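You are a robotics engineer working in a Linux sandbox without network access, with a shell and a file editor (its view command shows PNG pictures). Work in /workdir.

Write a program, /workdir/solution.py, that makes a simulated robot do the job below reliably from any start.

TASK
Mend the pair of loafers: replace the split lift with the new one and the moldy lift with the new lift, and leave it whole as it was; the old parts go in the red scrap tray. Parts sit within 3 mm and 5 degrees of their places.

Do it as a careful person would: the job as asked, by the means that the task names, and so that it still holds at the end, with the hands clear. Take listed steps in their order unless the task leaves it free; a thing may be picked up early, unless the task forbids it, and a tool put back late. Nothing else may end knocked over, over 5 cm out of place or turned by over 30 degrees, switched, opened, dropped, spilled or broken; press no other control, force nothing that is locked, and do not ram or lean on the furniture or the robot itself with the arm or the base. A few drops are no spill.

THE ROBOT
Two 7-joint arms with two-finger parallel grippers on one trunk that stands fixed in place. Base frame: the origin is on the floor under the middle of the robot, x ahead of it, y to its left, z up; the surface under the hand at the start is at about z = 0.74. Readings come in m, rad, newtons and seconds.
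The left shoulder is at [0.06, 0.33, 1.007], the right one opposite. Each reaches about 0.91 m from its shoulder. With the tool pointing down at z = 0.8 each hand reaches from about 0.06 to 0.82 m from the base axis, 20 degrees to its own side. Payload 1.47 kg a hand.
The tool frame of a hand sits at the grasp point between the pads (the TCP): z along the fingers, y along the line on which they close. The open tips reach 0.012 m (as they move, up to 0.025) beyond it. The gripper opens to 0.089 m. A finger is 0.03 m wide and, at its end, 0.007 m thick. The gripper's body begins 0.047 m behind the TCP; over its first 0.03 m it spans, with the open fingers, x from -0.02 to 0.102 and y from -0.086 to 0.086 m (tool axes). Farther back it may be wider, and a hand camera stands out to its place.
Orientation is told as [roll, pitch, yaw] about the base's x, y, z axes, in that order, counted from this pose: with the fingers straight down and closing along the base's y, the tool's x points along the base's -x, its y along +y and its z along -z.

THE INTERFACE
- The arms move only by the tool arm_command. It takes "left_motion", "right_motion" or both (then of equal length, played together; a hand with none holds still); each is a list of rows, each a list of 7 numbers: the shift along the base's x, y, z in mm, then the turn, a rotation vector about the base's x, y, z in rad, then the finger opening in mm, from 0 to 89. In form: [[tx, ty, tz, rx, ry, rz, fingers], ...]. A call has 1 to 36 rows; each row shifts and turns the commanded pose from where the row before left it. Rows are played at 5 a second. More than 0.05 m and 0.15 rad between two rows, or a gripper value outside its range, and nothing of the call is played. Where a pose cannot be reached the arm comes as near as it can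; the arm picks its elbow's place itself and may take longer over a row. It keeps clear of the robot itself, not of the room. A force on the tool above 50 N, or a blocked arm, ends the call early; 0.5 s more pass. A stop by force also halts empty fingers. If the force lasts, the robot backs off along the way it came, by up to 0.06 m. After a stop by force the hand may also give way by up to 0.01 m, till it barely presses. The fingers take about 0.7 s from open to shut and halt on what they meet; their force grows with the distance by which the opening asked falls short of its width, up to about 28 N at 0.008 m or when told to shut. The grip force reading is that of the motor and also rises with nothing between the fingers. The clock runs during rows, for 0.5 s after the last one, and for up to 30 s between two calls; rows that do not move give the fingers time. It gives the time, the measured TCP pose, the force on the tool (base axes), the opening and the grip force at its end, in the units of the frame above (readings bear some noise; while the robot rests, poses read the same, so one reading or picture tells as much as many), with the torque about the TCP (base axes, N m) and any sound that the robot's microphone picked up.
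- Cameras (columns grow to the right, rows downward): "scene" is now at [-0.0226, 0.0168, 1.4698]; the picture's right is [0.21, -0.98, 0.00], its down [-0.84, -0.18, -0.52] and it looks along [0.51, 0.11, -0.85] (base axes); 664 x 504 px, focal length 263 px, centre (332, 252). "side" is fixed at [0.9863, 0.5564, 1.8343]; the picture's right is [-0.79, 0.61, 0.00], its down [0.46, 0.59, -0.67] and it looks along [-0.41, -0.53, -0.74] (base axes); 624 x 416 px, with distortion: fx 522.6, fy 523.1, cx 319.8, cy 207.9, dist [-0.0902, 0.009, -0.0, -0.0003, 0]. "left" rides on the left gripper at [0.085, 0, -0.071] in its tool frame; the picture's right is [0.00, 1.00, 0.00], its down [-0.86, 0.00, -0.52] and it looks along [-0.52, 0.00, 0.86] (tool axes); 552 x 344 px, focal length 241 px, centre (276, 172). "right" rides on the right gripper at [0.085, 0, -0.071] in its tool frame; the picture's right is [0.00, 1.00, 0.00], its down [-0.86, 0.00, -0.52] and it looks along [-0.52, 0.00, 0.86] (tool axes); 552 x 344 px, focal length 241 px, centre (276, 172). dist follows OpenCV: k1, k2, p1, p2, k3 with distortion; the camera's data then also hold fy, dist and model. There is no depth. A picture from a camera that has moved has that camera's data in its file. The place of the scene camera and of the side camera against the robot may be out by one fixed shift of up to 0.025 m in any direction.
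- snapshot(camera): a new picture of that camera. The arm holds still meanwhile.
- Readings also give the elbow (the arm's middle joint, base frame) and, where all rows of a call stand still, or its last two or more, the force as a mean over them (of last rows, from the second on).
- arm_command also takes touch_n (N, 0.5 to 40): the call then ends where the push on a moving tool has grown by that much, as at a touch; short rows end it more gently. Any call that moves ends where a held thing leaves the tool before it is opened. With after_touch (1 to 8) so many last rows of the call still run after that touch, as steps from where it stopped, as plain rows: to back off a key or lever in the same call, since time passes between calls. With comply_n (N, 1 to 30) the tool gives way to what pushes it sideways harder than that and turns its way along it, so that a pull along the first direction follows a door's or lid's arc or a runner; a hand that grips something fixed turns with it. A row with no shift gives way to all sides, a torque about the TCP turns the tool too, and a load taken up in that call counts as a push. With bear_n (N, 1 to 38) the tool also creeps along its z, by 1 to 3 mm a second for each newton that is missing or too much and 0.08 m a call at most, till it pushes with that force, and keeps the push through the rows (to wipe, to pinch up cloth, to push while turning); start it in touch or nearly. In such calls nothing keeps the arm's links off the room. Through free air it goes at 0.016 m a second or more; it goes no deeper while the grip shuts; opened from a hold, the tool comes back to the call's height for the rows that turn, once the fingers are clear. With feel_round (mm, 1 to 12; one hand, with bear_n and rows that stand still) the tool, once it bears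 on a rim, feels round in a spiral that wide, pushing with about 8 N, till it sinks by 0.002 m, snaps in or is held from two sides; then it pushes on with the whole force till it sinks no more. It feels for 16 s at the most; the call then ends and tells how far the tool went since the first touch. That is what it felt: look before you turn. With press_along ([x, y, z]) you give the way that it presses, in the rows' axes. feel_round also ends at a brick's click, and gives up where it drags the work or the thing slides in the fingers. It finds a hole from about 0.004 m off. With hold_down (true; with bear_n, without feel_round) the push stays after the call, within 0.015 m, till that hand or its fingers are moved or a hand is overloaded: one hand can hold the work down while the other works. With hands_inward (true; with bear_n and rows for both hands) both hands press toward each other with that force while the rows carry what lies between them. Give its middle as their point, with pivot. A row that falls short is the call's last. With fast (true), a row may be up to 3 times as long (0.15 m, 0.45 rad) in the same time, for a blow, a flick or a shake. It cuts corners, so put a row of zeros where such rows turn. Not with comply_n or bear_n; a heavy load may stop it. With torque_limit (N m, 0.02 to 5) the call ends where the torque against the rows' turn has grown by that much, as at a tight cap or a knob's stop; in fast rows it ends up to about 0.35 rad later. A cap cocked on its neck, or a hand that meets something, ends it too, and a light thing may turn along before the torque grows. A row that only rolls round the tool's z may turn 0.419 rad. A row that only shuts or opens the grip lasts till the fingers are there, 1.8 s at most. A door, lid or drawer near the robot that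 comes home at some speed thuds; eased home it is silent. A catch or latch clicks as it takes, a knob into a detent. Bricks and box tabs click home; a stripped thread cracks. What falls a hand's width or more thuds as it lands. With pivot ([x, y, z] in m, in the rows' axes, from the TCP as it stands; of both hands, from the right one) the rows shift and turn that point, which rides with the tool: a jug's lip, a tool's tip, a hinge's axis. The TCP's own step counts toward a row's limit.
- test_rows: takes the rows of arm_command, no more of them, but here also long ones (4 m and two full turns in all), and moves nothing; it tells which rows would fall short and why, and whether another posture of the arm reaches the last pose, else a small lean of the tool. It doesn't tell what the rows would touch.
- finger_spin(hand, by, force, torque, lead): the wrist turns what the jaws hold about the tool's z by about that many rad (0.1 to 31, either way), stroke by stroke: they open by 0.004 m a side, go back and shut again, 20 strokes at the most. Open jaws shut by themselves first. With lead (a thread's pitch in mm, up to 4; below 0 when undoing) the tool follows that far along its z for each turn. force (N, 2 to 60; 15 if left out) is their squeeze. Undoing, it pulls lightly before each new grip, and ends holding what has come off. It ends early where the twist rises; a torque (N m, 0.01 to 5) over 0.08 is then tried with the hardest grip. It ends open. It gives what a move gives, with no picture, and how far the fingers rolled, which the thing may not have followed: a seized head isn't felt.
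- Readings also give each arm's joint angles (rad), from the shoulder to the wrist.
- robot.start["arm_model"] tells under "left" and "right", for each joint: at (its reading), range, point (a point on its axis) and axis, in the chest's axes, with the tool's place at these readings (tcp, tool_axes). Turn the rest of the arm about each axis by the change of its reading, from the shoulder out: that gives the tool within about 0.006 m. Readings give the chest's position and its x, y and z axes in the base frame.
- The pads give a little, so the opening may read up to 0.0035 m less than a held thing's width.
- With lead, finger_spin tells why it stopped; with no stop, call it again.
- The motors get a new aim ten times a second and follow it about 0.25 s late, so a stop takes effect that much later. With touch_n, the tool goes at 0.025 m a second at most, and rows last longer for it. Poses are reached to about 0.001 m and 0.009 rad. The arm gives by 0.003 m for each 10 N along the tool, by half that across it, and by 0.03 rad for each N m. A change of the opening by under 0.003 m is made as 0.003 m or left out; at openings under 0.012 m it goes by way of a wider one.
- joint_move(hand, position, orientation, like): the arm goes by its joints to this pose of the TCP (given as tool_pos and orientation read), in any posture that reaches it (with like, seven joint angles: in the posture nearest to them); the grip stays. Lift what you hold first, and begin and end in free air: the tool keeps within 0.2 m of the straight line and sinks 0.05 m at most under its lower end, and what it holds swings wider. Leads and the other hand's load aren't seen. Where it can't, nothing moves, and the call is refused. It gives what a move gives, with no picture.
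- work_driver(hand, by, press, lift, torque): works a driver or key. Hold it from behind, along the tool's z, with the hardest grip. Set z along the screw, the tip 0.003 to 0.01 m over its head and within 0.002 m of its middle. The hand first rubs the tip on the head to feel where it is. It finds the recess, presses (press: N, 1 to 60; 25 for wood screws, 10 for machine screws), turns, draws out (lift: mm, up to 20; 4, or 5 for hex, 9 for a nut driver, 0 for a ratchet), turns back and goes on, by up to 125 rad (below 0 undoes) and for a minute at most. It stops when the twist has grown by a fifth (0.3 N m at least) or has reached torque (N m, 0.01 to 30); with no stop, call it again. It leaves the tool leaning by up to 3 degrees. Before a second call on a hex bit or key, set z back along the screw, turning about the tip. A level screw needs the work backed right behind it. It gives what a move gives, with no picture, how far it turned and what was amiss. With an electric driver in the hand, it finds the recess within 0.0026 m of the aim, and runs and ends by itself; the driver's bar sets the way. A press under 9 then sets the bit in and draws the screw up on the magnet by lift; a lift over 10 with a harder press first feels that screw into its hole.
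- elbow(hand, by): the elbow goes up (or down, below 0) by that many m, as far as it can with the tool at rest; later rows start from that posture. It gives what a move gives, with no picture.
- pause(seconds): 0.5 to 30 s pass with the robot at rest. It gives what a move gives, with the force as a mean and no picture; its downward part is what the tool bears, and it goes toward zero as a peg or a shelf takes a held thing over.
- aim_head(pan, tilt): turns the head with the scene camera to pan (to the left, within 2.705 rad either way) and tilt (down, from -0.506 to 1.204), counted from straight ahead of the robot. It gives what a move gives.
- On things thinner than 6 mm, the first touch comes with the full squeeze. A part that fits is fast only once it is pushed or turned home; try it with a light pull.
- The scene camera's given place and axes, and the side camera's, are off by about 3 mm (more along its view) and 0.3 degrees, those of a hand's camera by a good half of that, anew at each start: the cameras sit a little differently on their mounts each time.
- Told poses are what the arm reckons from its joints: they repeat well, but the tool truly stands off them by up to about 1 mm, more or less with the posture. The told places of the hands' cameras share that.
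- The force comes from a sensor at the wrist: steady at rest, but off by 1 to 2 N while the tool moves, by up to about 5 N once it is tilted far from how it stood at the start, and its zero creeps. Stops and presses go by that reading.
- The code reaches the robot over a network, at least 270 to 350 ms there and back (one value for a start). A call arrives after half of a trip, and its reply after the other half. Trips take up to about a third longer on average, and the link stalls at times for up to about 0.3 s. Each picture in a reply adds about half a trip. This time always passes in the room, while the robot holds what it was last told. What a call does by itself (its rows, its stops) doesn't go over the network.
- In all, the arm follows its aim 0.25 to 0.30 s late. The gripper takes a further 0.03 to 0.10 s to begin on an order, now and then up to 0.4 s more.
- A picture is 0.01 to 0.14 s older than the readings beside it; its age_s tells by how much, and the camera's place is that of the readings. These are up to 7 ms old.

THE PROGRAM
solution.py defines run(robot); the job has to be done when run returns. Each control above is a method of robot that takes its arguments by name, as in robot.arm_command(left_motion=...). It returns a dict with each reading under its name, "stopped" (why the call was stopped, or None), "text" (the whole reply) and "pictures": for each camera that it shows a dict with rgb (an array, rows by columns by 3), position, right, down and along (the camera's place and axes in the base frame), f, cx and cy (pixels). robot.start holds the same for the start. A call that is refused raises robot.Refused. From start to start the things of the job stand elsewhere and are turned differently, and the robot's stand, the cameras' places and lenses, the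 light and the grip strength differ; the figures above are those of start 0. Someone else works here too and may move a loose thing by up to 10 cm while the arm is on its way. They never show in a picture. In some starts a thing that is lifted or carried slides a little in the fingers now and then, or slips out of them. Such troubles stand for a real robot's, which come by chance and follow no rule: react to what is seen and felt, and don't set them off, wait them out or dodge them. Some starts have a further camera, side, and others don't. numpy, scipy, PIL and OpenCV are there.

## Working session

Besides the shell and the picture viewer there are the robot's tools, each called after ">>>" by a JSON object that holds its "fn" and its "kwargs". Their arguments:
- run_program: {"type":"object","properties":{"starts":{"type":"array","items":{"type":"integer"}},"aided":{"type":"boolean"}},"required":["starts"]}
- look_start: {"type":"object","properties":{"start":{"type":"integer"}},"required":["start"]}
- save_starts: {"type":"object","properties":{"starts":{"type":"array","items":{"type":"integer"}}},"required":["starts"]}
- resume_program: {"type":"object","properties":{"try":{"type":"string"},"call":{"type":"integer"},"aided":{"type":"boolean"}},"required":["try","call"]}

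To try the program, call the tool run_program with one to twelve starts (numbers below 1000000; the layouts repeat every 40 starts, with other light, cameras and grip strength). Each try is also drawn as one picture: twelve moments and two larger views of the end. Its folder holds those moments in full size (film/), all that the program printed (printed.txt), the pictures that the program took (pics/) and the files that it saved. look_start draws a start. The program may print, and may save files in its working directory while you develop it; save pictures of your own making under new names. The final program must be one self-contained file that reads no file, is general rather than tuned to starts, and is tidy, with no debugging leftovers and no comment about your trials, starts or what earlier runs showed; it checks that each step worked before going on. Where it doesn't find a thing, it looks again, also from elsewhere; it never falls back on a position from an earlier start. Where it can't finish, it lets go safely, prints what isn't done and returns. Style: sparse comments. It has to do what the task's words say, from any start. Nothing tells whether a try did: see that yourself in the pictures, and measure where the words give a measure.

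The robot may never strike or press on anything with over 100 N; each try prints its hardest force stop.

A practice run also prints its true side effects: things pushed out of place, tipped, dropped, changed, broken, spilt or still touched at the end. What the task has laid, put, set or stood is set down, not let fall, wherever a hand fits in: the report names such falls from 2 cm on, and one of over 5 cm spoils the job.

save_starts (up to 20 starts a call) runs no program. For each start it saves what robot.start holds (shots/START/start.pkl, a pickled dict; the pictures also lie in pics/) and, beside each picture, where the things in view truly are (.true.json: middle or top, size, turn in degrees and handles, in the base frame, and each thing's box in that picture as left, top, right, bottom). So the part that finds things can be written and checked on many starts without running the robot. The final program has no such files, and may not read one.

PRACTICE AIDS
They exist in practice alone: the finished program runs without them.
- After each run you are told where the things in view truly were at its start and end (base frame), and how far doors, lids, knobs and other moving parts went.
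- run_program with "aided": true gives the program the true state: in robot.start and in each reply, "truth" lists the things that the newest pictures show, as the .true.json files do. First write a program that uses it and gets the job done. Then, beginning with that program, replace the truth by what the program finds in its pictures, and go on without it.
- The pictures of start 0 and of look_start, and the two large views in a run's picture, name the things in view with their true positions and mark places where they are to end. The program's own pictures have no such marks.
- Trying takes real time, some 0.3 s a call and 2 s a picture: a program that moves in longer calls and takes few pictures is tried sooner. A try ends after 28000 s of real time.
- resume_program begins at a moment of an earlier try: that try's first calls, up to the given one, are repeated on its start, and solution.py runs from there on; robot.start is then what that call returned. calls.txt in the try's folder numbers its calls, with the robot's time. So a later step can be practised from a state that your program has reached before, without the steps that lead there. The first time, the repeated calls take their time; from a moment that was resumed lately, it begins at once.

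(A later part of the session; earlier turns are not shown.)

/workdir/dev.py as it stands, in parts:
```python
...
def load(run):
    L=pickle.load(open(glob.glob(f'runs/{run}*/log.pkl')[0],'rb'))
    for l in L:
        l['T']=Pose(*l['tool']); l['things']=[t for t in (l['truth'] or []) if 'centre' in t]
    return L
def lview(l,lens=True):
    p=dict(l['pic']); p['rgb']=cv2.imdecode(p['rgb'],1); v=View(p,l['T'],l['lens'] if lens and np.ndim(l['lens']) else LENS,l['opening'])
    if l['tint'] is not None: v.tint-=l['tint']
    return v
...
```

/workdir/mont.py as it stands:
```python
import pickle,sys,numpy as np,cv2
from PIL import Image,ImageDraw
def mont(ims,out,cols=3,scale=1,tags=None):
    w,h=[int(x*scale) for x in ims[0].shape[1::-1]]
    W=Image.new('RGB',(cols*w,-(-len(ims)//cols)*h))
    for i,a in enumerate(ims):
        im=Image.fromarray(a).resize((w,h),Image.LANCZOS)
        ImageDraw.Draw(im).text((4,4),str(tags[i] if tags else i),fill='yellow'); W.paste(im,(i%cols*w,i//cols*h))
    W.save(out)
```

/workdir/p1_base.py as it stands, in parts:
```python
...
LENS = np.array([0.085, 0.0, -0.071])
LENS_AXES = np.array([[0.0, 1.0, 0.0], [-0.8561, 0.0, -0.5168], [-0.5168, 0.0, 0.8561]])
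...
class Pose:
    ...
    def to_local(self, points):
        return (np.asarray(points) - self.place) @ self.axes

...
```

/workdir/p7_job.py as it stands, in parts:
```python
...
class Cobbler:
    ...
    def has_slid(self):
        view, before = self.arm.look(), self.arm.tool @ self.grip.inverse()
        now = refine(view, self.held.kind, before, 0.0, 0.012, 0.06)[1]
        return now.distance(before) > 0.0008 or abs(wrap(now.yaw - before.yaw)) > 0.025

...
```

>>> {"fn": "run_program", "kwargs": {"starts": [0,1,3,4,7,12], "aided": true}}

```text
start 0: the program ran to its end; ended at 413 s after 258 calls; force stops 0; side effects: none; picture: runs/015_start0/film.png
truly, at the start (base frame, m): new lift middle [0.641, 0.063, 0.744], turned 53.0 degrees; brown lift middle [0.528, -0.038, 0.851], turned -180.0 degrees; new lift middle [0.316, -0.071, 0.744], turned 59.0 degrees; brown lift middle [0.392, -0.038, 0.851], turned -180.0 degrees; black heel cap middle [0.528, -0.038, 0.861], turned -180.0 degrees; black heel cap middle [0.392, -0.038, 0.861], turned -180.0 degrees; split lift middle [0.528, -0.038, 0.842], turned -180.0 degrees; moldy lift middle [0.392, -0.038, 0.842], turned -180.0 degrees; red scrap tray top [0.35, 0.12, 0.744], turned -180.0 degrees; red scrap tray middle [0.35, 0.12, 0.752], turned -180.0 degrees; leaflet middle [0.482, -0.318, 0.873], turned 180.0 degrees
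truly, at the end (base frame, m): new lift middle [0.528, -0.038, 0.842], turned -180.0 degrees; brown lift middle [0.528, -0.038, 0.851], turned 180.0 degrees; new lift middle [0.316, -0.071, 0.744], turned 59.0 degrees; brown lift middle [0.392, -0.038, 0.851], turned -180.0 degrees; black heel cap middle [0.528, -0.038, 0.861], turned 180.0 degrees; black heel cap middle [0.392, -0.038, 0.861], turned -180.0 degrees; split lift middle [0.377, 0.122, 0.748], turned -180.0 degrees; moldy lift middle [0.392, -0.038, 0.842], turned -180.0 degrees; red scrap tray top [0.35, 0.12, 0.744], turned -180.0 degrees; sign mast middle [0.765, -0.1, 0.834], turned 0.0 degrees; medium post middle [0.745, -0.025, 0.778], turned -180.0 degrees; leaflet middle [0.482, -0.318, 0.873], turned 180.0 degrees; sign mast middle [0.83, -0.1, 0.834], turned -180.0 degrees; pink baby loafer middle [0.736, 0.105, 0.765], turned -176.0 degrees; red scrap tray middle [0.35, 0.12, 0.752], turned -180.0 degrees; short post middle [0.8, -0.025, 0.768], turned -180.0 degrees
Setback: the left arm stopped on its way: stopped in row 3 (left hand): the held thing left the tool; the commanded pose is now the measured one.
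Setback: the left arm stopped on its way: stopped in row 3 (left hand): the held thing left the tool; the commanded pose is now the measured one.
Setback: the left arm stopped on its way: stopped in row 3 (left hand): the held thing left the tool; the commanded pose is now the measured one.
Setback: the left arm stopped on its way: stopped in row 3 (left hand): the held thing left the tool; the commanded pose is now the measured one.
Setback: the left arm stopped on its way: stopped in row 3 (left hand): the held thing left the tool; the commanded pose is now the measured one.
Setback: the left arm stopped on its way: stopped in row 3 (left hand): the held thing left the tool; the commanded pose is now the measured one.
Not finished: the heel that had the split lift is not mended.

start 1: the program ran to its end; ended at 384 s after 244 calls; force stops 0; side effects: none; picture: runs/015_start1/film.png
truly, at the start (base frame, m): new lift middle [0.653, -0.001, 0.744], turned 41.0 degrees; brown lift middle [0.578, -0.188, 0.851], turned -180.0 degrees; new lift middle [0.541, -0.081, 0.744], turned 28.0 degrees; brown lift middle [0.442, -0.188, 0.851], turned -180.0 degrees; black heel cap middle [0.578, -0.188, 0.861], turned -180.0 degrees; black heel cap middle [0.442, -0.188, 0.861], turned -180.0 degrees; split lift middle [0.578, -0.188, 0.842], turned -180.0 degrees; moldy lift middle [0.442, -0.188, 0.842], turned -180.0 degrees; red scrap tray top [0.4, -0.03, 0.744], turned -180.0 degrees; red scrap tray middle [0.4, -0.03, 0.752], turned -180.0 degrees; leaflet middle [0.547, -0.475, 0.873], turned -174.0 degrees
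truly, at the end (base frame, m): new lift middle [0.579, -0.187, 0.842], turned 180.0 degrees; brown lift middle [0.578, -0.187, 0.851], turned 179.0 degrees; new lift middle [0.541, -0.081, 0.744], turned 28.0 degrees; brown lift middle [0.442, -0.188, 0.851], turned -180.0 degrees; black heel cap middle [0.578, -0.188, 0.861], turned 179.0 degrees; black heel cap middle [0.442, -0.188, 0.861], turned -180.0 degrees; split lift middle [0.425, -0.031, 0.748], turned -180.0 degrees; moldy lift middle [0.442, -0.188, 0.842], turned -180.0 degrees; red scrap tray top [0.4, -0.03, 0.744], turned -180.0 degrees; sign mast middle [0.815, -0.25, 0.834], turned 0.0 degrees; medium post middle [0.795, -0.175, 0.778], turned -180.0 degrees; leaflet middle [0.547, -0.475, 0.873], turned -174.0 degrees; sign mast middle [0.88, -0.25, 0.834], turned -180.0 degrees; pink baby loafer middle [0.786, -0.045, 0.765], turned -176.0 degrees; red scrap tray middle [0.4, -0.03, 0.752], turned -180.0 degrees; short post middle [0.85, -0.175, 0.768], turned -180.0 degrees
Setback: a part slipped out of the right hand.
Setback: the right arm stopped on its way: stopped in row 3 (right hand): the held thing left the tool; the commanded pose is now the measured one.
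Setback: the right arm stopped on its way: stopped in row 3 (right hand): the held thing left the tool; the commanded pose is now the measured one.
Setback: the right arm stopped on its way: stopped in row 3 (right hand): the held thing left the tool; the commanded pose is now the measured one.
Setback: the right arm stopped on its way: stopped in row 3 (right hand): the held thing left the tool; the commanded pose is now the measured one.
Setback: the right arm stopped on its way: stopped in row 3 (right hand): the held thing left the tool; the commanded pose is now the measured one.
Not finished: the heel that had the split lift is not mended.

start 3: the program ran to its end; ended at 2530 s after 1465 calls; force stops 0; side effects: heel old1 was dropped, not set down; picture: runs/015_start3/film.png
truly, at the start (base frame, m): new lift middle [0.729, 0.002, 0.744], turned 53.0 degrees; brown lift middle [0.628, -0.038, 0.851], turned 180.0 degrees; new lift middle [0.674, 0.114, 0.744], turned 167.0 degrees; brown lift middle [0.492, -0.038, 0.851], turned 180.0 degrees; black heel cap middle [0.628, -0.038, 0.861], turned 180.0 degrees; black heel cap middle [0.492, -0.038, 0.861], turned 180.0 degrees; split lift middle [0.628, -0.038, 0.842], turned 180.0 degrees; moldy lift middle [0.492, -0.038, 0.842], turned 180.0 degrees; red scrap tray top [0.504, 0.124, 0.744], turned -8.0 degrees; red scrap tray middle [0.504, 0.124, 0.752], turned -8.0 degrees; leaflet middle [0.674, -0.332, 0.873], turned -176.0 degrees
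truly, at the end (base frame, m): new lift middle [0.742, -0.002, 0.744], turned 57.0 degrees; brown lift middle [0.628, -0.038, 0.851], turned -180.0 degrees; new lift middle [0.628, -0.038, 0.842], turned 180.0 degrees; brown lift middle [0.386, -0.048, 0.744], turned -105.0 degrees; black heel cap middle [0.628, -0.038, 0.861], turned 179.0 degrees; black heel cap middle [0.387, 0.042, 0.745], turned 180.0 degrees; split lift middle [0.477, 0.132, 0.748], turned 174.0 degrees; moldy lift middle [0.373, 0.107, 0.744], turned -11.0 degrees; red scrap tray top [0.503, 0.126, 0.744], turned -7.0 degrees; red scrap tray middle [0.503, 0.126, 0.752], turned -7.0 degrees
Setback: a part slipped out of the left hand.
Not finished: the heel that had the moldy lift is not mended.

start 4: the program ran to its end; ended at 2587 s after 1499 calls; force stops 0; side effects: heel old1 was dropped, not set down; picture: runs/015_start4/film.png
truly, at the start (base frame, m): new lift middle [0.694, 0.122, 0.744], turned 2.0 degrees; brown lift middle [0.648, 0.028, 0.851], turned -135.0 degrees; new lift middle [0.543, -0.17, 0.744], turned 15.0 degrees; brown lift middle [0.552, -0.068, 0.851], turned -135.0 degrees; black heel cap middle [0.648, 0.028, 0.861], turned -135.0 degrees; black heel cap middle [0.552, -0.068, 0.861], turned -135.0 degrees; split lift middle [0.648, 0.028, 0.842], turned -135.0 degrees; moldy lift middle [0.552, -0.068, 0.842], turned -135.0 degrees; red scrap tray top [0.41, 0.014, 0.744], turned -135.0 degrees; red scrap tray middle [0.41, 0.014, 0.752], turned -135.0 degrees
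truly, at the end (base frame, m): new lift middle [0.734, 0.059, 0.744], turned -1.0 degrees; brown lift middle [0.648, 0.028, 0.851], turned -135.0 degrees; new lift middle [0.648, 0.028, 0.842], turned -135.0 degrees; brown lift middle [0.526, 0.088, 0.744], turned -136.0 degrees; black heel cap middle [0.648, 0.028, 0.861], turned -135.0 degrees; black heel cap middle [0.44, -0.114, 0.745], turned -120.0 degrees; split lift middle [0.379, -0.006, 0.748], turned -136.0 degrees; moldy lift middle [0.429, 0.033, 0.748], turned 46.0 degrees; red scrap tray top [0.398, 0.012, 0.744], turned -136.0 degrees; red scrap tray middle [0.398, 0.012, 0.752], turned -136.0 degrees
Setback: a part slipped out of the right hand.
Setback: a part slipped out of the right hand.
Not finished: the heel that had the moldy lift is not mended.

start 7: the program ran to its end; ended at 3364 s after 1879 calls; force stops 0; side effects: none; picture: runs/015_start7/film.png
truly, at the start (base frame, m): new lift middle [0.707, -0.119, 0.744], turned 166.0 degrees; brown lift middle [0.578, -0.088, 0.851], turned 180.0 degrees; new lift middle [0.357, -0.075, 0.744], turned 144.0 degrees; brown lift middle [0.442, -0.088, 0.851], turned 180.0 degrees; black heel cap middle [0.578, -0.088, 0.861], turned 180.0 degrees; black heel cap middle [0.442, -0.088, 0.861], turned 180.0 degrees; split lift middle [0.578, -0.088, 0.842], turned 180.0 degrees; moldy lift middle [0.442, -0.088, 0.842], turned 180.0 degrees; red scrap tray top [0.4, 0.07, 0.744], turned -180.0 degrees; red scrap tray middle [0.4, 0.07, 0.752], turned -180.0 degrees; leaflet middle [0.536, -0.414, 0.873], turned 179.0 degrees
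truly, at the end (base frame, m): new lift middle [0.442, -0.088, 0.842], turned -180.0 degrees; new lift middle [0.578, -0.088, 0.842], turned 179.0 degrees; brown lift middle [0.369, -0.07, 0.75], turned -136.0 degrees; black heel cap middle [0.578, -0.088, 0.861], turned 180.0 degrees; black heel cap middle [0.539, 0.046, 0.745], turned -180.0 degrees; split lift middle [0.376, 0.069, 0.748], turned 180.0 degrees; moldy lift middle [0.43, 0.069, 0.748], turned -91.0 degrees; red scrap tray top [0.404, 0.07, 0.744], turned -180.0 degrees; red scrap tray middle [0.404, 0.07, 0.752], turned -180.0 degrees; leaflet middle [0.536, -0.414, 0.873], turned 179.0 degrees
Setback: a part slipped out of the left hand.
Not finished: the heel that had the moldy lift is not mended.

start 12: the program ran to its end; ended at 159 s after 85 calls; force stops 0; side effects: heel new0 is still touched; picture: runs/015_start12/film.png
truly, at the start (base frame, m): new lift middle [0.313, -0.023, 0.744], turned 35.0 degrees; brown lift middle [0.528, -0.038, 0.851], turned -180.0 degrees; new lift middle [0.653, -0.125, 0.744], turned -133.0 degrees; brown lift middle [0.392, -0.038, 0.851], turned -180.0 degrees; black heel cap middle [0.528, -0.038, 0.861], turned -180.0 degrees; black heel cap middle [0.392, -0.038, 0.861], turned -180.0 degrees; split lift middle [0.528, -0.038, 0.842], turned -180.0 degrees; moldy lift middle [0.392, -0.038, 0.842], turned -180.0 degrees; red scrap tray top [0.461, 0.094, 0.744], turned 2.0 degrees; red scrap tray middle [0.461, 0.094, 0.752], turned 2.0 degrees; leaflet middle [0.543, -0.347, 0.873], turned -174.0 degrees
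truly, at the end (base frame, m): new lift middle [0.315, -0.023, 1.019], turned 35.0 degrees; brown lift middle [0.593, 0.11, 0.744], turned 180.0 degrees; new lift middle [0.653, -0.125, 0.744], turned -133.0 degrees; brown lift middle [0.392, -0.038, 0.851], turned -180.0 degrees; black heel cap middle [0.633, 0.04, 0.745], turned 180.0 degrees; black heel cap middle [0.392, -0.038, 0.861], turned -180.0 degrees; split lift middle [0.434, 0.091, 0.748], turned -179.0 degrees; moldy lift middle [0.392, -0.038, 0.842], turned -180.0 degrees; red scrap tray top [0.461, 0.094, 0.744], turned 2.0 degrees; red scrap tray middle [0.461, 0.094, 0.752], turned 2.0 degrees; leaflet middle [0.543, -0.347, 0.873], turned -174.0 degrees
Setback: the left hand cannot reach [0.327 0.106 0.885].
Setback: the left hand cannot reach [0.327 0.106 0.885].
Setback: the left hand cannot reach [0.327 0.106 0.885].
Setback: the left hand cannot reach [0.327 0.106 0.885].
Setback: the left hand cannot reach [0.327 0.106 0.885].
Setback: the left hand cannot reach [0.327 0.106 0.885].
Not finished: the heel that had the split lift is not mended.
```

```bash
cd /workdir
tail -n 42 runs/015_start0/trace.txt | cut -c1-210 | head -32; echo; grep -n ">>" runs/015_start1/trace.txt | cut -c1-230 | head
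```

```text
pick_up(brown lift,HP(0.5275,-0.0372,0.8380;-0.1)) -> None  [t262 pic33]
  refine(brown lift,P(0.5272,-0.0370,0.8903;-0.4),0.0000,0.0120,0.0600) -> (0.6396,P(0.5272,-0.0370,0.8903;-0.2))  [t266 pic34]
 has_slid() -> False  [t266 pic34]
 lower(0.8689,10,0.0040) -> 0.0032 [-0.6  0.6  4. ] [t270 pic34]
  refine(brown lift,P(0.5275,-0.0372,0.8470;-0.1)) -> (0.8162,P(0.5280,-0.0368,0.8470;-0.5))  [t274 pic35]
 sits_on(HP(0.5275,-0.0372,0.8380;-0.1),brown lift,.) -> True  [t274 pic35]
put_on(HP(0.5275,-0.0372,0.8380;-0.1)) -> None  [t274 pic35]
 plan_grip(heel cap,HP(0.5275,-0.0372,0.8380;-0.1)) -> (heel cap@P(0.5296,0.0927,0.7400;-0.3),left,G(-90,0.00))  [t274 pic35]
  refine(heel cap,P(0.5296,0.0927,0.7400;-0.3)) -> (0.9748,P(0.5307,0.0922,0.7400;-0.1))  [t279 pic36]
 find_again(heel cap@P(0.5307,0.0922,0.7400;-0.1)) -> 0.0013  [t279 pic36]
 lower(0.7947,5) -> 0.0000 [0.2 0.  0.1] [t286 pic36]
  refine(heel cap,P(0.5307,0.0922,0.7400;-0.1)) -> (0.7394,P(0.5304,0.0928,0.7400;-0.2))  [t286 pic37]
 find_again(heel cap@P(0.5304,0.0928,0.7400;-0.2)) -> 0.0008  [t286 pic37]
 lower(0.7647,5) -> -0.0002 [0.  0.1 0.2] [t290 pic37]
  refine(heel cap,P(0.5305,0.0928,0.7400;-0.2),0.0000,0.0060,0.0600) -> (0.3413,P(0.5305,0.0928,0.7400;-0.2))  [t292 pic38]
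 close(heel cap@P(0.5304,0.0928,0.7400;-0.2),G(-90,0.00)) -> True  [t292 pic38]
pick_up(heel cap,HP(0.5275,-0.0372,0.8380;-0.1)) -> None  [t294 pic38]
  refine(heel cap,P(0.5284,-0.0360,0.8904;-0.2),0.0000,0.0120,0.0600) -> (0.3417,P(0.5284,-0.0360,0.8904;-0.4))  [t298 pic39]
 has_slid() -> False  [t298 pic39]
 lower(0.8780,10,0.0040) -> 0.0043 [-0.4  2.   5.9] [t303 pic39]
  refine(heel cap,P(0.5275,-0.0372,0.8560;-0.1)) -> (0.6862,P(0.5283,-0.0382,0.8560;-0.4))  [t307 pic40]
 sits_on(HP(0.5275,-0.0372,0.8380;-0.1),heel cap,.) -> True  [t307 pic40]
put_on(HP(0.5275,-0.0372,0.8380;-0.1)) -> None  [t307 pic40]
 lower(0.8872,6) -> 0.0057 [0.  0.2 0.2] [t313 pic40]
   >> 323.7 snap None P(0.5287,-0.0381,0.8911;-90.2) 0.0221 [-9.5  8.9 26.4] 
   >> 325.1 None stopped in row 3 (left hand): the held thing left the tool; the commanded pose is now the measured one P(0.5269,-0.0383,0.9209;-90.3) 0.0199 [ 0.  -0.1  0. ] 
press !! Trouble the left arm stopped on its way: stopped in row 3 (left hand): the held thing left the tool; the commanded pose is now the measured one [t325 pic40]
 lower(0.8872,6) -> 0.0045 [-0.5  0.3  0.6] [t330 pic40]
   >> 342.0 None stopped in row 3 (left hand): the held thing left the tool; the commanded pose is now the measured one P(0.5276,-0.0387,0.9221;-90.3) 0.0199 [-0.4 -0.2  0.3] 
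press !! Trouble the left arm stopped on its way: stopped in row 3 (left hand): the held thing left the tool; the commanded pose is now the measured one [t342 pic40]
 lower(0.8872,6) -> 0.0046 [-0.7  0.2  1. ] [t347 pic40]
   >> 359.1 None stopped in row 3 (left hand): the held thing left the tool; the commanded pose is now the measured one P(0.5273,-0.0379,0.9206;-90.3) 0.0199 [-0.2 -0.1  0.1] 

10:   >> 60.3 pop None P(0.5772,-0.1878,0.9002;-88.8) 0.0521 [ 0.1 -0.1 -0.3] 
62:   >> 194.9 None stopped in row 5 (right hand): the held thing left the tool; the commanded pose is now the measured one P(0.7148,-0.2952,0.8894;-89.8) 0.0397 [-0.2  0.  -0.1] 
101:   >> 312.5 snap None P(0.5788,-0.1853,0.8907;-90.5) 0.022 [-11.4  -3.7  27. ] 
102:   >> 313.9 None stopped in row 3 (right hand): the held thing left the tool; the commanded pose is now the measured one P(0.5778,-0.1853,0.9209;-90.6) 0.0195 [-0.1  0.2  0.2] 
105:   >> 331.1 None stopped in row 3 (right hand): the held thing left the tool; the commanded pose is now the measured one P(0.5780,-0.1856,0.9207;-90.6) 0.0195 [0.3 0.1 0.2] 
108:   >> 348.1 None stopped in row 3 (right hand): the held thing left the tool; the commanded pose is now the measured one P(0.5782,-0.1850,0.9208;-90.5) 0.0195 [-0.1  0.2  0.2] 
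111:   >> 365.1 None stopped in row 3 (right hand): the held thing left the tool; the commanded pose is now the measured one P(0.5775,-0.1848,0.9208;-90.6) 0.0195 [-0.1 -0.1  0.1] 
114:   >> 382.2 None stopped in row 3 (right hand): the held thing left the tool; the commanded pose is now the measured one P(0.5780,-0.1856,0.9208;-90.5) 0.0195 [-0.3  0.2  0.3] 
```

```bash
cd /workdir; for s in 1 3 4 7; do echo "== $s"; grep -n -B3 -A9 "!! Trouble a part" runs/015_start$s/trace.txt | grep -v "refine\|lower\|plan_place" | cut -c1-250 | head -24; done; echo; grep -c "has_slid() -> True" runs/015_start*/trace.txt
```

```text
== 1
60- close(brown lift@P(0.7145,-0.2939,0.7400;0.2),G(-90,0.00)) -> True  [t191 pic25]
61-pick_up(brown lift,HP(0.5778,-0.1849,0.8380;-0.5)) -> None  [t193 pic25]
62-   >> 194.9 None stopped in row 5 (right hand): the held thing left the tool; the commanded pose is now the measured one P(0.7148,-0.2952,0.8894;-89.8) 0.0397 [-0.2  0.  -0.1] 
63:put_on !! Trouble a part slipped out of the right hand [t195 pic25]
65- sits_on(HP(0.5778,-0.1849,0.8380;-0.5),brown lift,.) -> False  [t201 pic26]
66- survey((0.7400,0.7510)) -> (.,.,.,.,.,.) (new lift@P(0.5392,-0.0770,0.7510;-152.3),heel cap@P(0.6813,-0.1004,0.7400;3.5),brown lift@P(0.7154,-0.2965,0.7400;0.1))tray@P(0.3985,-0.0279,0.7400;-0.0) [t226 pic32]
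67-recover(HP(0.5778,-0.1849,0.8380;-0.5)) -> None  [t226 pic32]
68- plan_grip(brown lift,HP(0.5778,-0.1849,0.8380;-0.5)) -> (brown lift@P(0.7154,-0.2965,0.7400;0.1),right,G(-90,0.00))  [t226 pic32]
70- find_again(brown lift@P(0.7139,-0.2955,0.7400;0.1)) -> 0.0019  [t240 pic33]
== 3
262-   >> jump failed Trouble a part slipped out of the left hand
263-   >> jump 8.3 dq 0.67 err 0.0 stopped (left hand): the held thing left the tool; the commanded pose is now the measured one thud P(0.6680,-0.0044,0.9716;162.7)
264:scrap !! Trouble a part slipped out of the left hand [t2067 pic389]
266- sits_on(HP(0.4923,-0.0394,0.8380;-0.0),moldy lift,.) -> False  [t2075 pic390]
267- survey((0.7400,0.7510)) -> (.,.,.,.,.,.) (new lift@P(0.7410,-0.0023,0.7400;-122.7),heel cap@P(0.3868,0.0410,0.7400;0.3),brown lift@P(0.3858,-0.0485,0.7400;74.5),moldy lift@P(0.3770,0.1070,0.7510;-11.1))tray@P(0.5024,0.1257,0.7400;172.6) [t2099 p
268-recover(HP(0.4923,-0.0394,0.8380;-0.0)) -> None  [t2099 pic396]
269- plan_grip(moldy lift,HP(0.4923,-0.0394,0.8380;-0.0)) -> (moldy lift@P(0.3770,0.1070,0.7510;-11.1),left,G(-180,0.00))  [t2099 pic396]
271- find_again(moldy lift@P(0.3763,0.1084,0.7510;-10.8)) -> 0.0019  [t2117 pic397]
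== 4
268-scrap() -> None  [t1908 pic361]
270-   >> 1919.1 thud stopped in row 6 (right hand): the held thing left the tool; the commanded pose is now the measured one P(0.4281,0.0332,1.0118;-134.5) 0.0395 [-1.5  0.8 -1.1] 
271: survey !! Trouble a part slipped out of the right hand [t1919 pic362]
272:scrap !! Trouble a part slipped out of the right hand [t1919 pic362]
274- sits_on(HP(0.5524,-0.0693,0.8380;45.4),moldy lift,.) -> False  [t1927 pic363]
275- survey((0.7400,0.7510)) -> (.,.,.,.,.,.) (new lift@P(0.7334,0.0579,0.7400;179.2),heel cap@P(0.4400,-0.1157,0.7400;60.1),brown lift@P(0.5244,0.0866,0.7400;45.0),moldy lift@P(0.3350,-0.0665,0.7510;-135.7))tray@P(0.4096,0.0113,0.7400;45.1) [t1952 p
276-recover(HP(0.5524,-0.0693,0.8380;45.4)) -> None  [t1952 pic369]
277- plan_grip(moldy lift,HP(0.5524,-0.0693,0.8380;45.4)) -> (moldy lift@P(0.3350,-0.0665,0.7510;-135.7),right,G(-0,0.00))  [t1952 pic369]
279- find_again(moldy lift@P(0.3392,-0.0611,0.7510;-134.3)) -> 0.0082  [t1970 pic370]
--
310-scrap() -> None  [t2190 pic415]
312-   >> 2201.2 thud stopped in row 7 (right hand): the held thing left the tool; the commanded pose is now the measured one P(0.4301,0.0343,1.0297;-134.6) 0.0395 [-1.5  0.9 -1.1] 
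313: survey !! Trouble a part slipped out of the right hand [t2201 pic416]
314:scrap !! Trouble a part slipped out of the right hand [t2201 pic416]
316- sits_on(HP(0.5524,-0.0693,0.8380;45.4),moldy lift,.) -> False  [t2209 pic417]
317- survey((0.7400,0.7510)) -> (.,.,.,.,.,.) (new lift@P(0.7330,0.0589,0.7510;179.4),heel cap@P(0.4403,-0.1164,0.7400;60.6),brown lift@P(0.5245,0.0879,0.7400;45.4),moldy lift@P(0.4367,0.0302,0.7400;-133.0))tray@P(0.4100,0.0117,0.7400;45.2) [t2232 pi
318-recover(HP(0.5524,-0.0693,0.8380;45.4)) -> None  [t2232 pic423]
319- plan_grip(moldy lift,HP(0.5524,-0.0693,0.8380;45.4)) -> (moldy lift@P(0.4367,0.0302,0.7400;-133.0),right,G(15,0.30))  [t2232 pic423]
321- find_again(moldy lift@P(0.4376,0.0335,0.7400;-132.1)) -> 0.0042  [t2250 pic424]
== 7
176-   >> jump failed Trouble a part slipped out of the left hand
177-   >> jump 1.5 dq 0.75 err 0.0 stopped (left hand): the held thing left the tool; the commanded pose is now the measured one thud P(0.3975,-0.0637,0.9096;39.3)
178:park !! Trouble a part slipped out of the left hand [t561 pic72]
180- sits_on(HP(0.4423,-0.0893,0.8380;0.0),brown lift,.) -> False  [t571 pic73]
181- survey((0.7400,0.7510)) -> (.,.,.,.,.,.) (heel cap@P(0.5382,0.0459,0.7400;0.9),brown lift@P(0.3710,-0.0692,0.7400;43.7))tray@P(0.4034,0.0694,0.7400;0.0) [t594 pic79]
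182-recover(HP(0.4423,-0.0893,0.8380;0.0)) -> None  [t594 pic79]
183- plan_grip(brown lift,HP(0.4423,-0.0893,0.8380;0.0)) -> (brown lift@P(0.3710,-0.0692,0.7400;43.7),left,G(-45,-0.20))  [t594 pic79]
185- find_again(brown lift@P(0.3720,-0.0698,0.7400;43.1)) -> 0.0017  [t608 pic80]

runs/015_start0/trace.txt:0
runs/015_start1/trace.txt:0
runs/015_start12/trace.txt:0
runs/015_start3/trace.txt:0
runs/015_start4/trace.txt:0
runs/015_start7/trace.txt:0
```

```bash
cd /workdir; for s in 3 4 7; do echo "== $s"; tail -n 22 runs/015_start$s/trace.txt | grep -v "lower" | cut -c1-180 | tail -14; done; echo == 12; tail -n 22 runs/015_start12/trace.txt | cut -c1-180 | head -14
```

```text
== 3
 plan_grip(moldy lift,HP(0.4923,-0.0394,0.8380;-0.0)) -> (moldy lift@P(0.3772,0.1045,0.7510;-11.2),left,G(-180,0.00))  [t2490 pic438]
  refine(moldy lift,P(0.3772,0.1045,0.7510;-11.2)) -> (0.4612,P(0.3762,0.1083,0.7510;-10.8))  [t2495 pic439]
 find_again(moldy lift@P(0.3762,0.1083,0.7510;-10.8)) -> 0.0042  [t2495 pic439]
  refine(moldy lift,P(0.3762,0.1083,0.7510;-10.8)) -> (0.4920,P(0.3772,0.1043,0.7510;-11.3))  [t2500 pic440]
 find_again(moldy lift@P(0.3780,0.1084,0.7510;-11.2)) -> 0.0021  [t2500 pic440]
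 close(moldy lift@P(0.3780,0.1084,0.7510;-11.2),G(-180,0.00)) -> False  [t2508 pic440]
pick_up(moldy lift,HP(0.4923,-0.0394,0.8380;-0.0)) -> None  [t2508 pic440]
 plan_grip(moldy lift,HP(0.4923,-0.0394,0.8380;-0.0)) -> (moldy lift@P(0.3780,0.1084,0.7510;-11.2),left,G(-180,0.00))  [t2508 pic440]
  refine(moldy lift,P(0.3780,0.1084,0.7510;-11.2)) -> (0.4833,P(0.3765,0.1087,0.7510;-10.7))  [t2513 pic441]
 find_again(moldy lift@P(0.3765,0.1087,0.7510;-10.7)) -> 0.0019  [t2513 pic441]
  refine(moldy lift,P(0.3765,0.1087,0.7510;-10.7)) -> (0.4949,P(0.3773,0.1050,0.7510;-10.9))  [t2518 pic442]
 find_again(moldy lift@P(0.3773,0.1050,0.7510;-10.9)) -> 0.0040  [t2518 pic442]
 close(moldy lift@P(0.3773,0.1050,0.7510;-10.9),G(-180,0.00)) -> False  [t2526 pic442]
pick_up(moldy lift,HP(0.4923,-0.0394,0.8380;-0.0)) -> None  [t2526 pic442]
== 4
 find_again(moldy lift@P(0.4306,0.0303,0.7400;-132.3)) -> 0.0011  [t2534 pic456]
pick_up(moldy lift,HP(0.5524,-0.0693,0.8380;45.4)) -> None  [t2539 pic456]
 plan_grip(moldy lift,HP(0.5524,-0.0693,0.8380;45.4)) -> (moldy lift@P(0.4306,0.0303,0.7400;-132.3),left,G(165,0.00))  [t2539 pic456]
  refine(moldy lift,P(0.4306,0.0303,0.7400;-132.3)) -> (0.5023,P(0.4316,0.0361,0.7400;-133.6))  [t2551 pic457]
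 find_again(moldy lift@P(0.4316,0.0361,0.7400;-133.6)) -> 0.0070  [t2551 pic457]
  refine(moldy lift,P(0.4316,0.0361,0.7400;-133.6)) -> (0.4833,P(0.4330,0.0373,0.7400;-133.6))  [t2556 pic458]
 find_again(moldy lift@P(0.4330,0.0373,0.7400;-133.6)) -> 0.0019  [t2556 pic458]
pick_up(moldy lift,HP(0.5524,-0.0693,0.8380;45.4)) -> None  [t2561 pic458]
 plan_grip(moldy lift,HP(0.5524,-0.0693,0.8380;45.4)) -> (moldy lift@P(0.4330,0.0373,0.7400;-133.6),right,G(-120,0.30))  [t2561 pic458]
  refine(moldy lift,P(0.4330,0.0373,0.7400;-133.6)) -> (0.5735,P(0.4290,0.0376,0.7400;-133.4))  [t2574 pic459]
 find_again(moldy lift@P(0.4290,0.0376,0.7400;-133.4)) -> 0.0042  [t2574 pic459]
  refine(moldy lift,P(0.4290,0.0376,0.7400;-133.4)) -> (0.5036,P(0.4294,0.0383,0.7400;-134.5))  [t2579 pic460]
 find_again(moldy lift@P(0.4294,0.0383,0.7400;-134.5)) -> 0.0017  [t2579 pic460]
pick_up(moldy lift,HP(0.5524,-0.0693,0.8380;45.4)) -> None  [t2584 pic460]
== 7
 plan_grip(brown lift,HP(0.4423,-0.0893,0.8380;0.0)) -> (brown lift@P(0.3690,-0.0698,0.7400;43.7),left,G(-45,-0.20))  [t3302 pic583]
  refine(brown lift,P(0.3690,-0.0698,0.7400;43.7)) -> (0.4485,P(0.3718,-0.0695,0.7400;43.2))  [t3313 pic584]
 find_again(brown lift@P(0.3718,-0.0695,0.7400;43.2)) -> 0.0032  [t3313 pic584]
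  refine(brown lift,P(0.3718,-0.0695,0.7400;43.2)) -> (0.2389,P(0.3699,-0.0698,0.7400;45.8))  [t3320 pic585]
 find_again(brown lift@None) -> None  [t3320 pic585]
pick_up(brown lift,HP(0.4423,-0.0893,0.8380;0.0)) -> None  [t3320 pic585]
 plan_grip(brown lift,HP(0.4423,-0.0893,0.8380;0.0)) -> None  [t3320 pic585]
 survey((0.7400,0.7510)) -> (.,.,.,.,.,.) (heel cap@P(0.5384,0.0462,0.7400;0.2),brown lift@P(0.3703,-0.0694,0.7400;44.0))tray@P(0.4048,0.0702,0.7400;-0.1) [t3342 pic591]
 plan_grip(brown lift,HP(0.4423,-0.0893,0.8380;0.0)) -> (brown lift@P(0.3703,-0.0694,0.7400;44.0),left,G(-45,-0.20))  [t3342 pic591]
  refine(brown lift,P(0.3703,-0.0694,0.7400;44.0)) -> (0.4724,P(0.3720,-0.0699,0.7400;43.3))  [t3354 pic592]
 find_again(brown lift@P(0.3721,-0.0698,0.7400;42.9)) -> 0.0028  [t3354 pic592]
  refine(brown lift,P(0.3721,-0.0698,0.7400;42.9)) -> (0.2290,P(0.3695,-0.0698,0.7400;45.9))  [t3360 pic593]
 find_again(brown lift@None) -> None  [t3360 pic593]
pick_up(brown lift,HP(0.4423,-0.0893,0.8380;0.0)) -> None  [t3360 pic593]
== 12
 plan_grip(new lift,HP(0.5295,-0.0387,0.8380;0.3)) -> (new lift@P(0.3118,-0.0228,0.7400;-145.1),left,G(135,-0.20))  [t129 pic16]
  refine(new lift,P(0.3118,-0.0228,0.7400;-145.1)) -> (0.8121,P(0.3161,-0.0245,0.7400;-145.2))  [t139 pic17]
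 find_again(new lift@P(0.3161,-0.0245,0.7400;-145.2)) -> 0.0048  [t139 pic17]
 lower(0.7948,5) -> 0.0001 [0.  0.1 0.1] [t146 pic17]
  refine(new lift,P(0.3161,-0.0245,0.7400;-145.2)) -> (0.6927,P(0.3153,-0.0234,0.7400;-145.0))  [t146 pic18]
 find_again(new lift@P(0.3153,-0.0234,0.7400;-145.0)) -> 0.0015  [t146 pic18]
 lower(0.7648,5) -> 0.0003 [0.2 0.  0.3] [t150 pic18]
  refine(new lift,P(0.3153,-0.0234,0.7400;-145.0),0.0060,0.0060,0.9000) -> (0.4797,P(0.3157,-0.0235,0.7400;-144.8))  [t152 pic19]
 close(new lift@P(0.3153,-0.0234,0.7400;-145.0),G(135,-0.20)) -> True  [t152 pic19]
pick_up(new lift,HP(0.5295,-0.0387,0.8380;0.3)) -> None  [t154 pic19]
 plan_place(.,.,.,0.0120,HP(0.5295,-0.0387,0.8380;0.3)) -> P(0.3298,0.1014,0.7400;-119.9)  [t154 pic19]
park !! Trouble the left hand cannot reach [0.327 0.106 0.885] [t154 pic19]
 plan_place(.,.,.,0.0120,HP(0.5295,-0.0387,0.8380;0.3)) -> P(0.3298,0.1014,0.7400;-119.9)  [t154 pic19]
park !! Trouble the left hand cannot reach [0.327 0.106 0.885] [t154 pic19]
```

```bash
cd /workdir; cat > brief.sh <<'E'
# brief.sh run [from-line] : top-level steps only, repeated lines folded
grep -E "^[a-z]|>>|!!|survey|has_slid\(\) -> True|-> False" runs/$1/trace.txt | grep -v "snapshot keys" | sed -E 's/HP\([^)]*\),?//; s/\(\.,\.,\.,\.,\.,\.\)//; s/; the commanded pose is now the measured one//; s/ -> None//' | cut -c1-${W:-150}
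E
sh brief.sh 015_start3 | head -40; head -1 runs/015_start3/trace.txt | cut -c1-400
```

```text
 survey() ->  (new lift@P(0.7288,0.0046,0.7400;-127.5),new lift@P(0.6747,0.1153,0.7400;-13.1))tray@P(0.5043,0.1260,0.7400;172.0) [t34 pic6]
find_heels() -> (HP(0.4917,-0.0358,0.8380;-0.1))  [t34 pic6]
   >> 53.2 pop None P(0.6279,-0.0403,0.9010;-90.0) 0.052 [-0.2  0.  -0.4] 
take_off()  [t53 pic8]
park()  [t70 pic9]
take_off()  [t86 pic11]
park()  [t102 pic12]
take_off()  [t119 pic14]
scrap()  [t137 pic16]
pick_up(new lift,)  [t154 pic19]
 has_slid() -> False  [t158 pic20]
put_on()  [t166 pic21]
pick_up(brown lift,)  [t188 pic24]
 has_slid() -> False  [t193 pic25]
put_on()  [t201 pic26]
pick_up(heel cap,)  [t222 pic29]
 has_slid() -> False  [t227 pic30]
put_on()  [t235 pic31]
   >> 249.1 snap None P(0.6289,-0.0400,0.8913;-90.0) 0.0209 [-5.2  3.2 17. ] 
press()  [t251 pic31]
   >> 264.5 pop None P(0.4925,-0.0396,0.9005;-89.6) 0.052 [ 0.1 -0.1 -0.7] 
take_off()  [t264 pic33]
park()  [t281 pic34]
take_off()  [t296 pic36]
park()  [t317 pic37]
take_off()  [t337 pic39]
 survey() ->  (new lift@P(0.7276,0.0031,0.7400;-127.8),heel cap@P(0.3867,0.0426,0.7400;-0.3),brown lift@P(0.3851,-0.0471,0.7400;75.0))tray@P(0.5025,0.
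scrap()  [t366 pic46]
 survey() ->  (new lift@P(0.7266,0.0029,0.7400;-127.5),heel cap@P(0.3869,0.0432,0.7400;-0.3),brown lift@P(0.3853,-0.0467,0.7400;74.8))tray@P(0.5018,0.
scrap()  [t399 pic53]
 survey() ->  (new lift@P(0.7260,0.0030,0.7400;-127.8),heel cap@P(0.3865,0.0435,0.7400;0.2),brown lift@P(0.3849,-0.0464,0.7400;74.8))tray@P(0.5016,0.1
scrap()  [t432 pic60]
 survey() ->  (new lift@P(0.7274,0.0037,0.7400;-127.8),heel cap@P(0.3863,0.0431,0.7400;0.3),brown lift@P(0.3848,-0.0468,0.7400;74.7))tray@P(0.5023,0.1
scrap()  [t465 pic67]
 survey() ->  (new lift@P(0.7267,0.0032,0.7400;-127.6),heel cap@P(0.3869,0.0431,0.7400;-0.3),brown lift@P(0.3854,-0.0467,0.7400;75.1))tray@P(0.5019,0.
scrap()  [t500 pic74]
 survey() ->  (new lift@P(0.7266,0.0033,0.7400;-127.7),heel cap@P(0.3868,0.0432,0.7400;-0.2),brown lift@P(0.3854,-0.0467,0.7400;75.1))tray@P(0.5019,0.
scrap()  [t531 pic81]
 survey() ->  (new lift@P(0.7272,0.0022,0.7400;-127.7),heel cap@P(0.3867,0.0434,0.7400;0.1),brown lift@P(0.3855,-0.0466,0.7400;75.3))tray@P(0.5023,0.1
scrap()  [t565 pic88]
snapshot keys ['stopped', 'text', 'taken', 'truth', 'pictures']
```

```bash
cd /workdir; sh brief.sh 015_start4 | sed -n '18,30p'; echo; sh brief.sh 015_start7 | sed -n '1,36p' | cut -c1-90
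```

```text
put_on()  [t262 pic32]
pick_up(heel cap,)  [t282 pic35]
 has_slid() -> False  [t287 pic36]
put_on()  [t295 pic37]
   >> 310.1 snap None P(0.6496,0.0270,0.8909;135.2) 0.0203 [-5.4  3.7 18.7] 
press()  [t312 pic37]
   >> 336.2 pop None P(0.5497,-0.0672,0.9007;-40.8) 0.0525 [ 0.1  0.6 -1.1] 
take_off()  [t336 pic40]
park()  [t352 pic41]
take_off()  [t368 pic43]
park()  [t384 pic44]
take_off()  [t401 pic46]
 survey() ->  (new lift@P(0.7333,0.0595,0.7400;179.2),heel cap@P(0.4391,-0.1150,0.7400;60.4),brown lift@P(0.5231,0.0886,0.7400;44.4))tray@P(0.4083,0.0

 survey() ->  (new lift@P(0.7070,-0.1193,0.7400;-14.4),new lift@P(0.3574,-0.0747,0.7400;-3
find_heels() -> (HP(0.4426,-0.0874,0.8380;-0.2))  [t32 pic6]
   >> 49.8 pop None P(0.5782,-0.0899,0.9008;-89.5) 0.0519 [-0.2  0.2 -0.6] 
take_off()  [t50 pic8]
park()  [t67 pic9]
take_off()  [t82 pic11]
park()  [t98 pic12]
take_off()  [t113 pic14]
scrap()  [t130 pic16]
pick_up(new lift,)  [t155 pic19]
park()  [t171 pic20]
pick_up(new lift,)  [t192 pic23]
 has_slid() -> False  [t196 pic24]
put_on()  [t204 pic25]
pick_up(brown lift,)  [t224 pic28]
 has_slid() -> False  [t228 pic29]
put_on()  [t236 pic30]
pick_up(heel cap,)  [t256 pic33]
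 has_slid() -> False  [t260 pic34]
put_on()  [t267 pic35]
   >> 279.3 snap None P(0.5777,-0.0904,0.8912;-90.0) 0.02 [-3.6  2.8 13.9] 
press()  [t281 pic35]
   >> 295.6 pop None P(0.4421,-0.0901,0.9012;-90.1) 0.0519 [-0.3  0.2 -1. ] 
take_off()  [t296 pic37]
park()  [t313 pic38]
take_off()  [t328 pic40]
park()  [t348 pic41]
take_off()  [t369 pic43]
 survey() ->  (new lift@P(0.7071,-0.1194,0.7400;-16.4),heel cap@P(0.5388,0.0477,0.7400;0.1
scrap()  [t396 pic50]
 survey() ->  (new lift@P(0.7071,-0.1197,0.7400;-16.0),heel cap@P(0.5391,0.0462,0.7400;0.6
scrap()  [t430 pic57]
scrap()  [t451 pic59]
pick_up(new lift,)  [t480 pic63]
park()  [t494 pic64]
pick_up(new lift,)  [t521 pic67]
```

```bash
cd /workdir; cat > t.py <<'E'
from dev import *
ims=[];tags=[]
for r,ids in (('015_start3',(16,40,397)),('015_start4',(47,457,363)),('015_start7',(44,80,81))):
    L=load(r)
    for i in ids: ims.append(lview(L[i]).rgb.astype(np.uint8)); tags.append(f'{r} {i} {L[i]["tag"]}')
    if r!='015_start7':
        last=None
        for i,l in enumerate(L):
            if l['held'] and l['held'][0]=='moldy lift':
                t=[t for t in l['things'] if t['name']=='moldy lift']
                if t:
                    c=np.round(1000*l['T'].to_local(t[0]['centre']))
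                    if last is None or np.abs(c-last).max()>1.5: print(r,i,round(l['t']),c,t[0]['yaw'],t[0]['foot_top_z'],l['opening']); last=c
mont(ims,'v/a.png',3,1,tags)
E
python t.py
```

```text
015_start3 40 342 [ 3.  0. 20.] 82.0 [0.883, 0.892] 0.052
015_start3 43 354 [ 1. -1. 20.] 134.0 [1.005, 1.031] 0.052
015_start3 44 358 [ 2.  1. 19.] 134.0 [1.006, 1.031] 0.052
015_start3 46 366 [ 3. -0. 21.] 67.0 [0.995, 1.028] 0.052
015_start3 51 392 [ 2.  1. 19.] 135.0 [1.006, 1.031] 0.052
015_start3 53 399 [ 2. -0. 21.] 67.0 [0.995, 1.028] 0.052
015_start3 72 493 [ 2.  1. 19.] 135.0 [1.006, 1.029] 0.052
015_start3 74 500 [ 2. -1. 21.] 67.0 [0.995, 1.027] 0.052
015_start3 76 514 [ 2.  1. 21.] 90.0 [0.996, 1.027] 0.052
015_start3 78 520 [ 2. -0. 19.] 135.0 [1.006, 1.03] 0.052
015_start3 82 540 [ 2.  1. 21.] 82.0 [0.852, 0.863] 0.052
015_start3 85 554 [ 1. -1. 20.] 135.0 [1.006, 1.03] 0.052
015_start3 86 557 [ 2.  1. 20.] 135.0 [1.006, 1.03] 0.052
015_start3 92 586 [ 2. -1. 20.] 135.0 [1.008, 1.029] 0.052
015_start3 93 591 [ 2.  1. 20.] 135.0 [1.008, 1.028] 0.052
015_start3 97 613 [ 1. -1. 21.] 90.0 [0.997, 1.025] 0.052
015_start3 98 617 [ 2.  1. 20.] 135.0 [1.007, 1.028] 0.052
015_start3 99 623 [ 1. -1. 20.] 135.0 [1.008, 1.028] 0.052
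015_start3 102 635 [ 2.  1. 21.] 67.0 [0.998, 1.026] 0.052
015_start3 129 771 [ 0.  0. 22.] 90.0 [0.997, 1.023] 0.052
015_start3 130 774 [ 2. -0. 21.] 68.0 [0.998, 1.024] 0.052
015_start3 147 862 [ 0.  1. 20.] 135.0 [1.01, 1.025] 0.052
015_start3 164 944 [ 0.  1. 22.] 90.0 [1.003, 1.018] 0.052
015_start3 167 961 [-0. -1. 22.] 90.0 [1.003, 1.018] 0.052
015_start3 172 983 [ 1.  1. 21.] 68.0 [1.003, 1.018] 0.052
015_start3 175 1001 [-1.  1. 22.] 135.0 [1.009, 1.023] 0.052
015_start3 186 1053 [-0. -0. 20.] 68.0 [1.003, 1.016] 0.052
015_start3 187 1063 [-1.  1. 22.] 82.0 [0.841, 0.871] 0.052
015_start3 189 1073 [-3. -0. 24.] 135.0 [1.007, 1.02] 0.052
015_start3 258 1415 [-2.  0. 26.] 90.0 [0.993, 1.017] 0.0517
015_start3 260 1424 [-4.  0. 26.] 135.0 [1.003, 1.019] 0.0517
015_start3 261 1428 [-2.  0. 26.] 135.0 [1.002, 1.019] 0.0517
015_start3 268 1462 [-4.  1. 26.] 135.0 [1.002, 1.019] 0.0517
015_start3 270 1469 [-2. -1. 26.] 68.0 [0.991, 1.016] 0.0517
015_start3 271 1478 [-3.  1. 27.] 82.0 [0.842, 0.86] 0.0517
015_start3 284 1537 [ 0. -0. 28.] 68.0 [0.994, 1.016] 0.0511
015_start3 287 1556 [-2.  1. 27.] 135.0 [1.003, 1.017] 0.0511
015_start3 291 1572 [-0.  0. 27.] 67.0 [0.993, 1.016] 0.0511
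015_start3 294 1590 [-2.  1. 26.] 135.0 [1.004, 1.018] 0.0511
015_start3 297 1602 [-1.  0. 28.] 90.0 [0.993, 1.015] 0.0511
015_start3 322 1727 [ 1.  0. 29.] 135.0 [1.004, 1.014] 0.0508
015_start3 326 1742 [ 2.  2. 29.] 67.0 [0.994, 1.013] 0.0508
015_start3 327 1750 [ 1.  0. 30.] 82.0 [0.836, 0.861] 0.0508
015_start3 348 1855 [ 3.  1. 30.] 82.0 [0.833, 0.86] 0.0508
015_start3 349 1860 [ 4.  0. 32.] 90.0 [0.995, 1.008] 0.0504
015_start3 353 1878 [ 5.  0. 34.] 90.0 [0.996, 1.007] 0.0504
015_start3 365 1941 [ 5. -0. 36.] 135.0 [0.996, 1.015] 0.0504
015_start3 370 1968 [ 7.  1. 39.] 90.0 [0.99, 1.004] 0.05
015_start3 374 1987 [ 6.  1. 37.] 90.0 [0.991, 1.005] 0.05
015_start3 378 2009 [ 6.  0. 39.] 135.0 [0.99, 1.014] 0.05
015_start3 382 2026 [ 7. -1. 41.] 68.0 [0.985, 1.004] 0.05
015_start3 383 2035 [ 6.  1. 41.] 82.0 [0.817, 0.857] 0.05
015_start3 390 2075 [ 147. -119.  148.] -11.0 [0.74, 0.749] 0.0668
015_start4 47 406 [ 3.  1. 21.] 135.0 [0.883, 0.892] 0.052
015_start4 53 430 [ 3. -1. 21.] 135.0 [0.996, 1.029] 0.052
015_start4 54 438 [ 4.  1. 20.] 135.0 [0.853, 0.862] 0.052
015_start4 59 458 [ 2.  1. 20.] 135.0 [0.996, 1.029] 0.052
015_start4 61 471 [ 4. -0. 20.] 135.0 [0.853, 0.862] 0.052
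015_start4 85 585 [ 2. -1. 20.] 135.0 [0.998, 1.025] 0.052
015_start4 87 593 [ 3.  2. 21.] 135.0 [0.998, 1.024] 0.052
015_start4 90 610 [ 3.  0. 20.] 135.0 [1.0, 1.026] 0.052
015_start4 101 658 [ 2.  2. 22.] 135.0 [0.998, 1.024] 0.052
015_start4 102 661 [ 3. -1. 20.] 135.0 [0.998, 1.024] 0.052
015_start4 108 690 [ 2.  1. 21.] 135.0 [0.998, 1.023] 0.052
015_start4 172 994 [ 1. -1. 21.] 135.0 [1.003, 1.018] 0.052
015_start4 177 1022 [ 1.  1. 21.] 135.0 [1.003, 1.017] 0.052
015_start4 179 1028 [ 1. -1. 21.] 135.0 [1.003, 1.017] 0.052
015_start4 184 1055 [ 1.  1. 20.] 135.0 [1.003, 1.018] 0.052
015_start4 186 1062 [ 1. -1. 21.] 135.0 [1.004, 1.019] 0.052
015_start4 190 1086 [-1.  0. 24.] 135.0 [1.002, 1.013] 0.052
015_start4 192 1094 [-0.  2. 24.] 135.0 [1.001, 1.012] 0.052
015_start4 193 1098 [-1.  0. 23.] 135.0 [1.001, 1.012] 0.052
015_start4 206 1160 [-2.  2. 24.] 135.0 [1.0, 1.014] 0.052
015_start4 208 1174 [-2.  0. 24.] 135.0 [0.84, 0.868] 0.052
015_start4 256 1402 [-2.  2. 25.] 135.0 [0.998, 1.015] 0.052
015_start4 258 1416 [-3.  0. 24.] 135.0 [0.998, 1.014] 0.052
015_start4 276 1501 [-4.  2. 25.] 135.0 [0.995, 1.015] 0.052
015_start4 277 1505 [-2. -0. 26.] 135.0 [0.995, 1.016] 0.052
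015_start4 280 1522 [-2. -0. 24.] 135.0 [0.994, 1.017] 0.052
015_start4 282 1532 [-3.  0. 26.] 135.0 [0.994, 1.017] 0.052
015_start4 285 1548 [-1.  0. 27.] 135.0 [0.841, 0.861] 0.0515
015_start4 290 1569 [ 1.  1. 27.] 135.0 [0.994, 1.015] 0.0512
015_start4 305 1641 [-0. -1. 28.] 135.0 [0.994, 1.015] 0.0512
015_start4 306 1650 [ 2. -0. 29.] 135.0 [0.837, 0.862] 0.0507
015_start4 313 1684 [ 4.  1. 31.] 135.0 [0.834, 0.861] 0.0507
015_start4 321 1722 [ 5.  1. 33.] 135.0 [0.996, 1.008] 0.0504
015_start4 322 1726 [ 6.  1. 35.] 135.0 [0.996, 1.005] 0.0504
015_start4 334 1784 [ 8.  1. 38.] 136.0 [0.822, 0.858] 0.0499
015_start4 338 1802 [ 8.  1. 36.] 135.0 [0.992, 1.005] 0.0499
015_start4 342 1825 [ 8.  1. 38.] 135.0 [0.992, 1.006] 0.0499
015_start4 349 1857 [ 7.  0. 40.] 135.0 [0.988, 1.005] 0.0499
015_start4 361 1908 [ 6.  1. 42.] 135.0 [0.983, 1.005] 0.0499
015_start4 363 1927 [ 159. -149.  148.] -135.0 [0.74, 0.749] 0.0668
015_start4 381 2033 [ 2.  1. 20.] -134.0 [0.852, 0.862] 0.0559
015_start4 383 2042 [ 9.  0. 20.] -134.0 [0.997, 1.032] 0.0559
015_start4 386 2052 [ 9.  2. 20.] -134.0 [0.997, 1.031] 0.0559
015_start4 387 2056 [ 8.  0. 21.] -134.0 [0.998, 1.032] 0.0559
015_start4 389 2070 [10.  0. 21.] -134.0 [0.997, 1.031] 0.0559
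015_start4 390 2074 [ 8.  1. 21.] -134.0 [0.997, 1.032] 0.0559
015_start4 403 2138 [12.  0. 20.] -134.0 [0.998, 1.034] 0.0559
015_start4 417 2209 [154.  -4. 144.] 47.0 [0.744, 0.753] 0.0668
```

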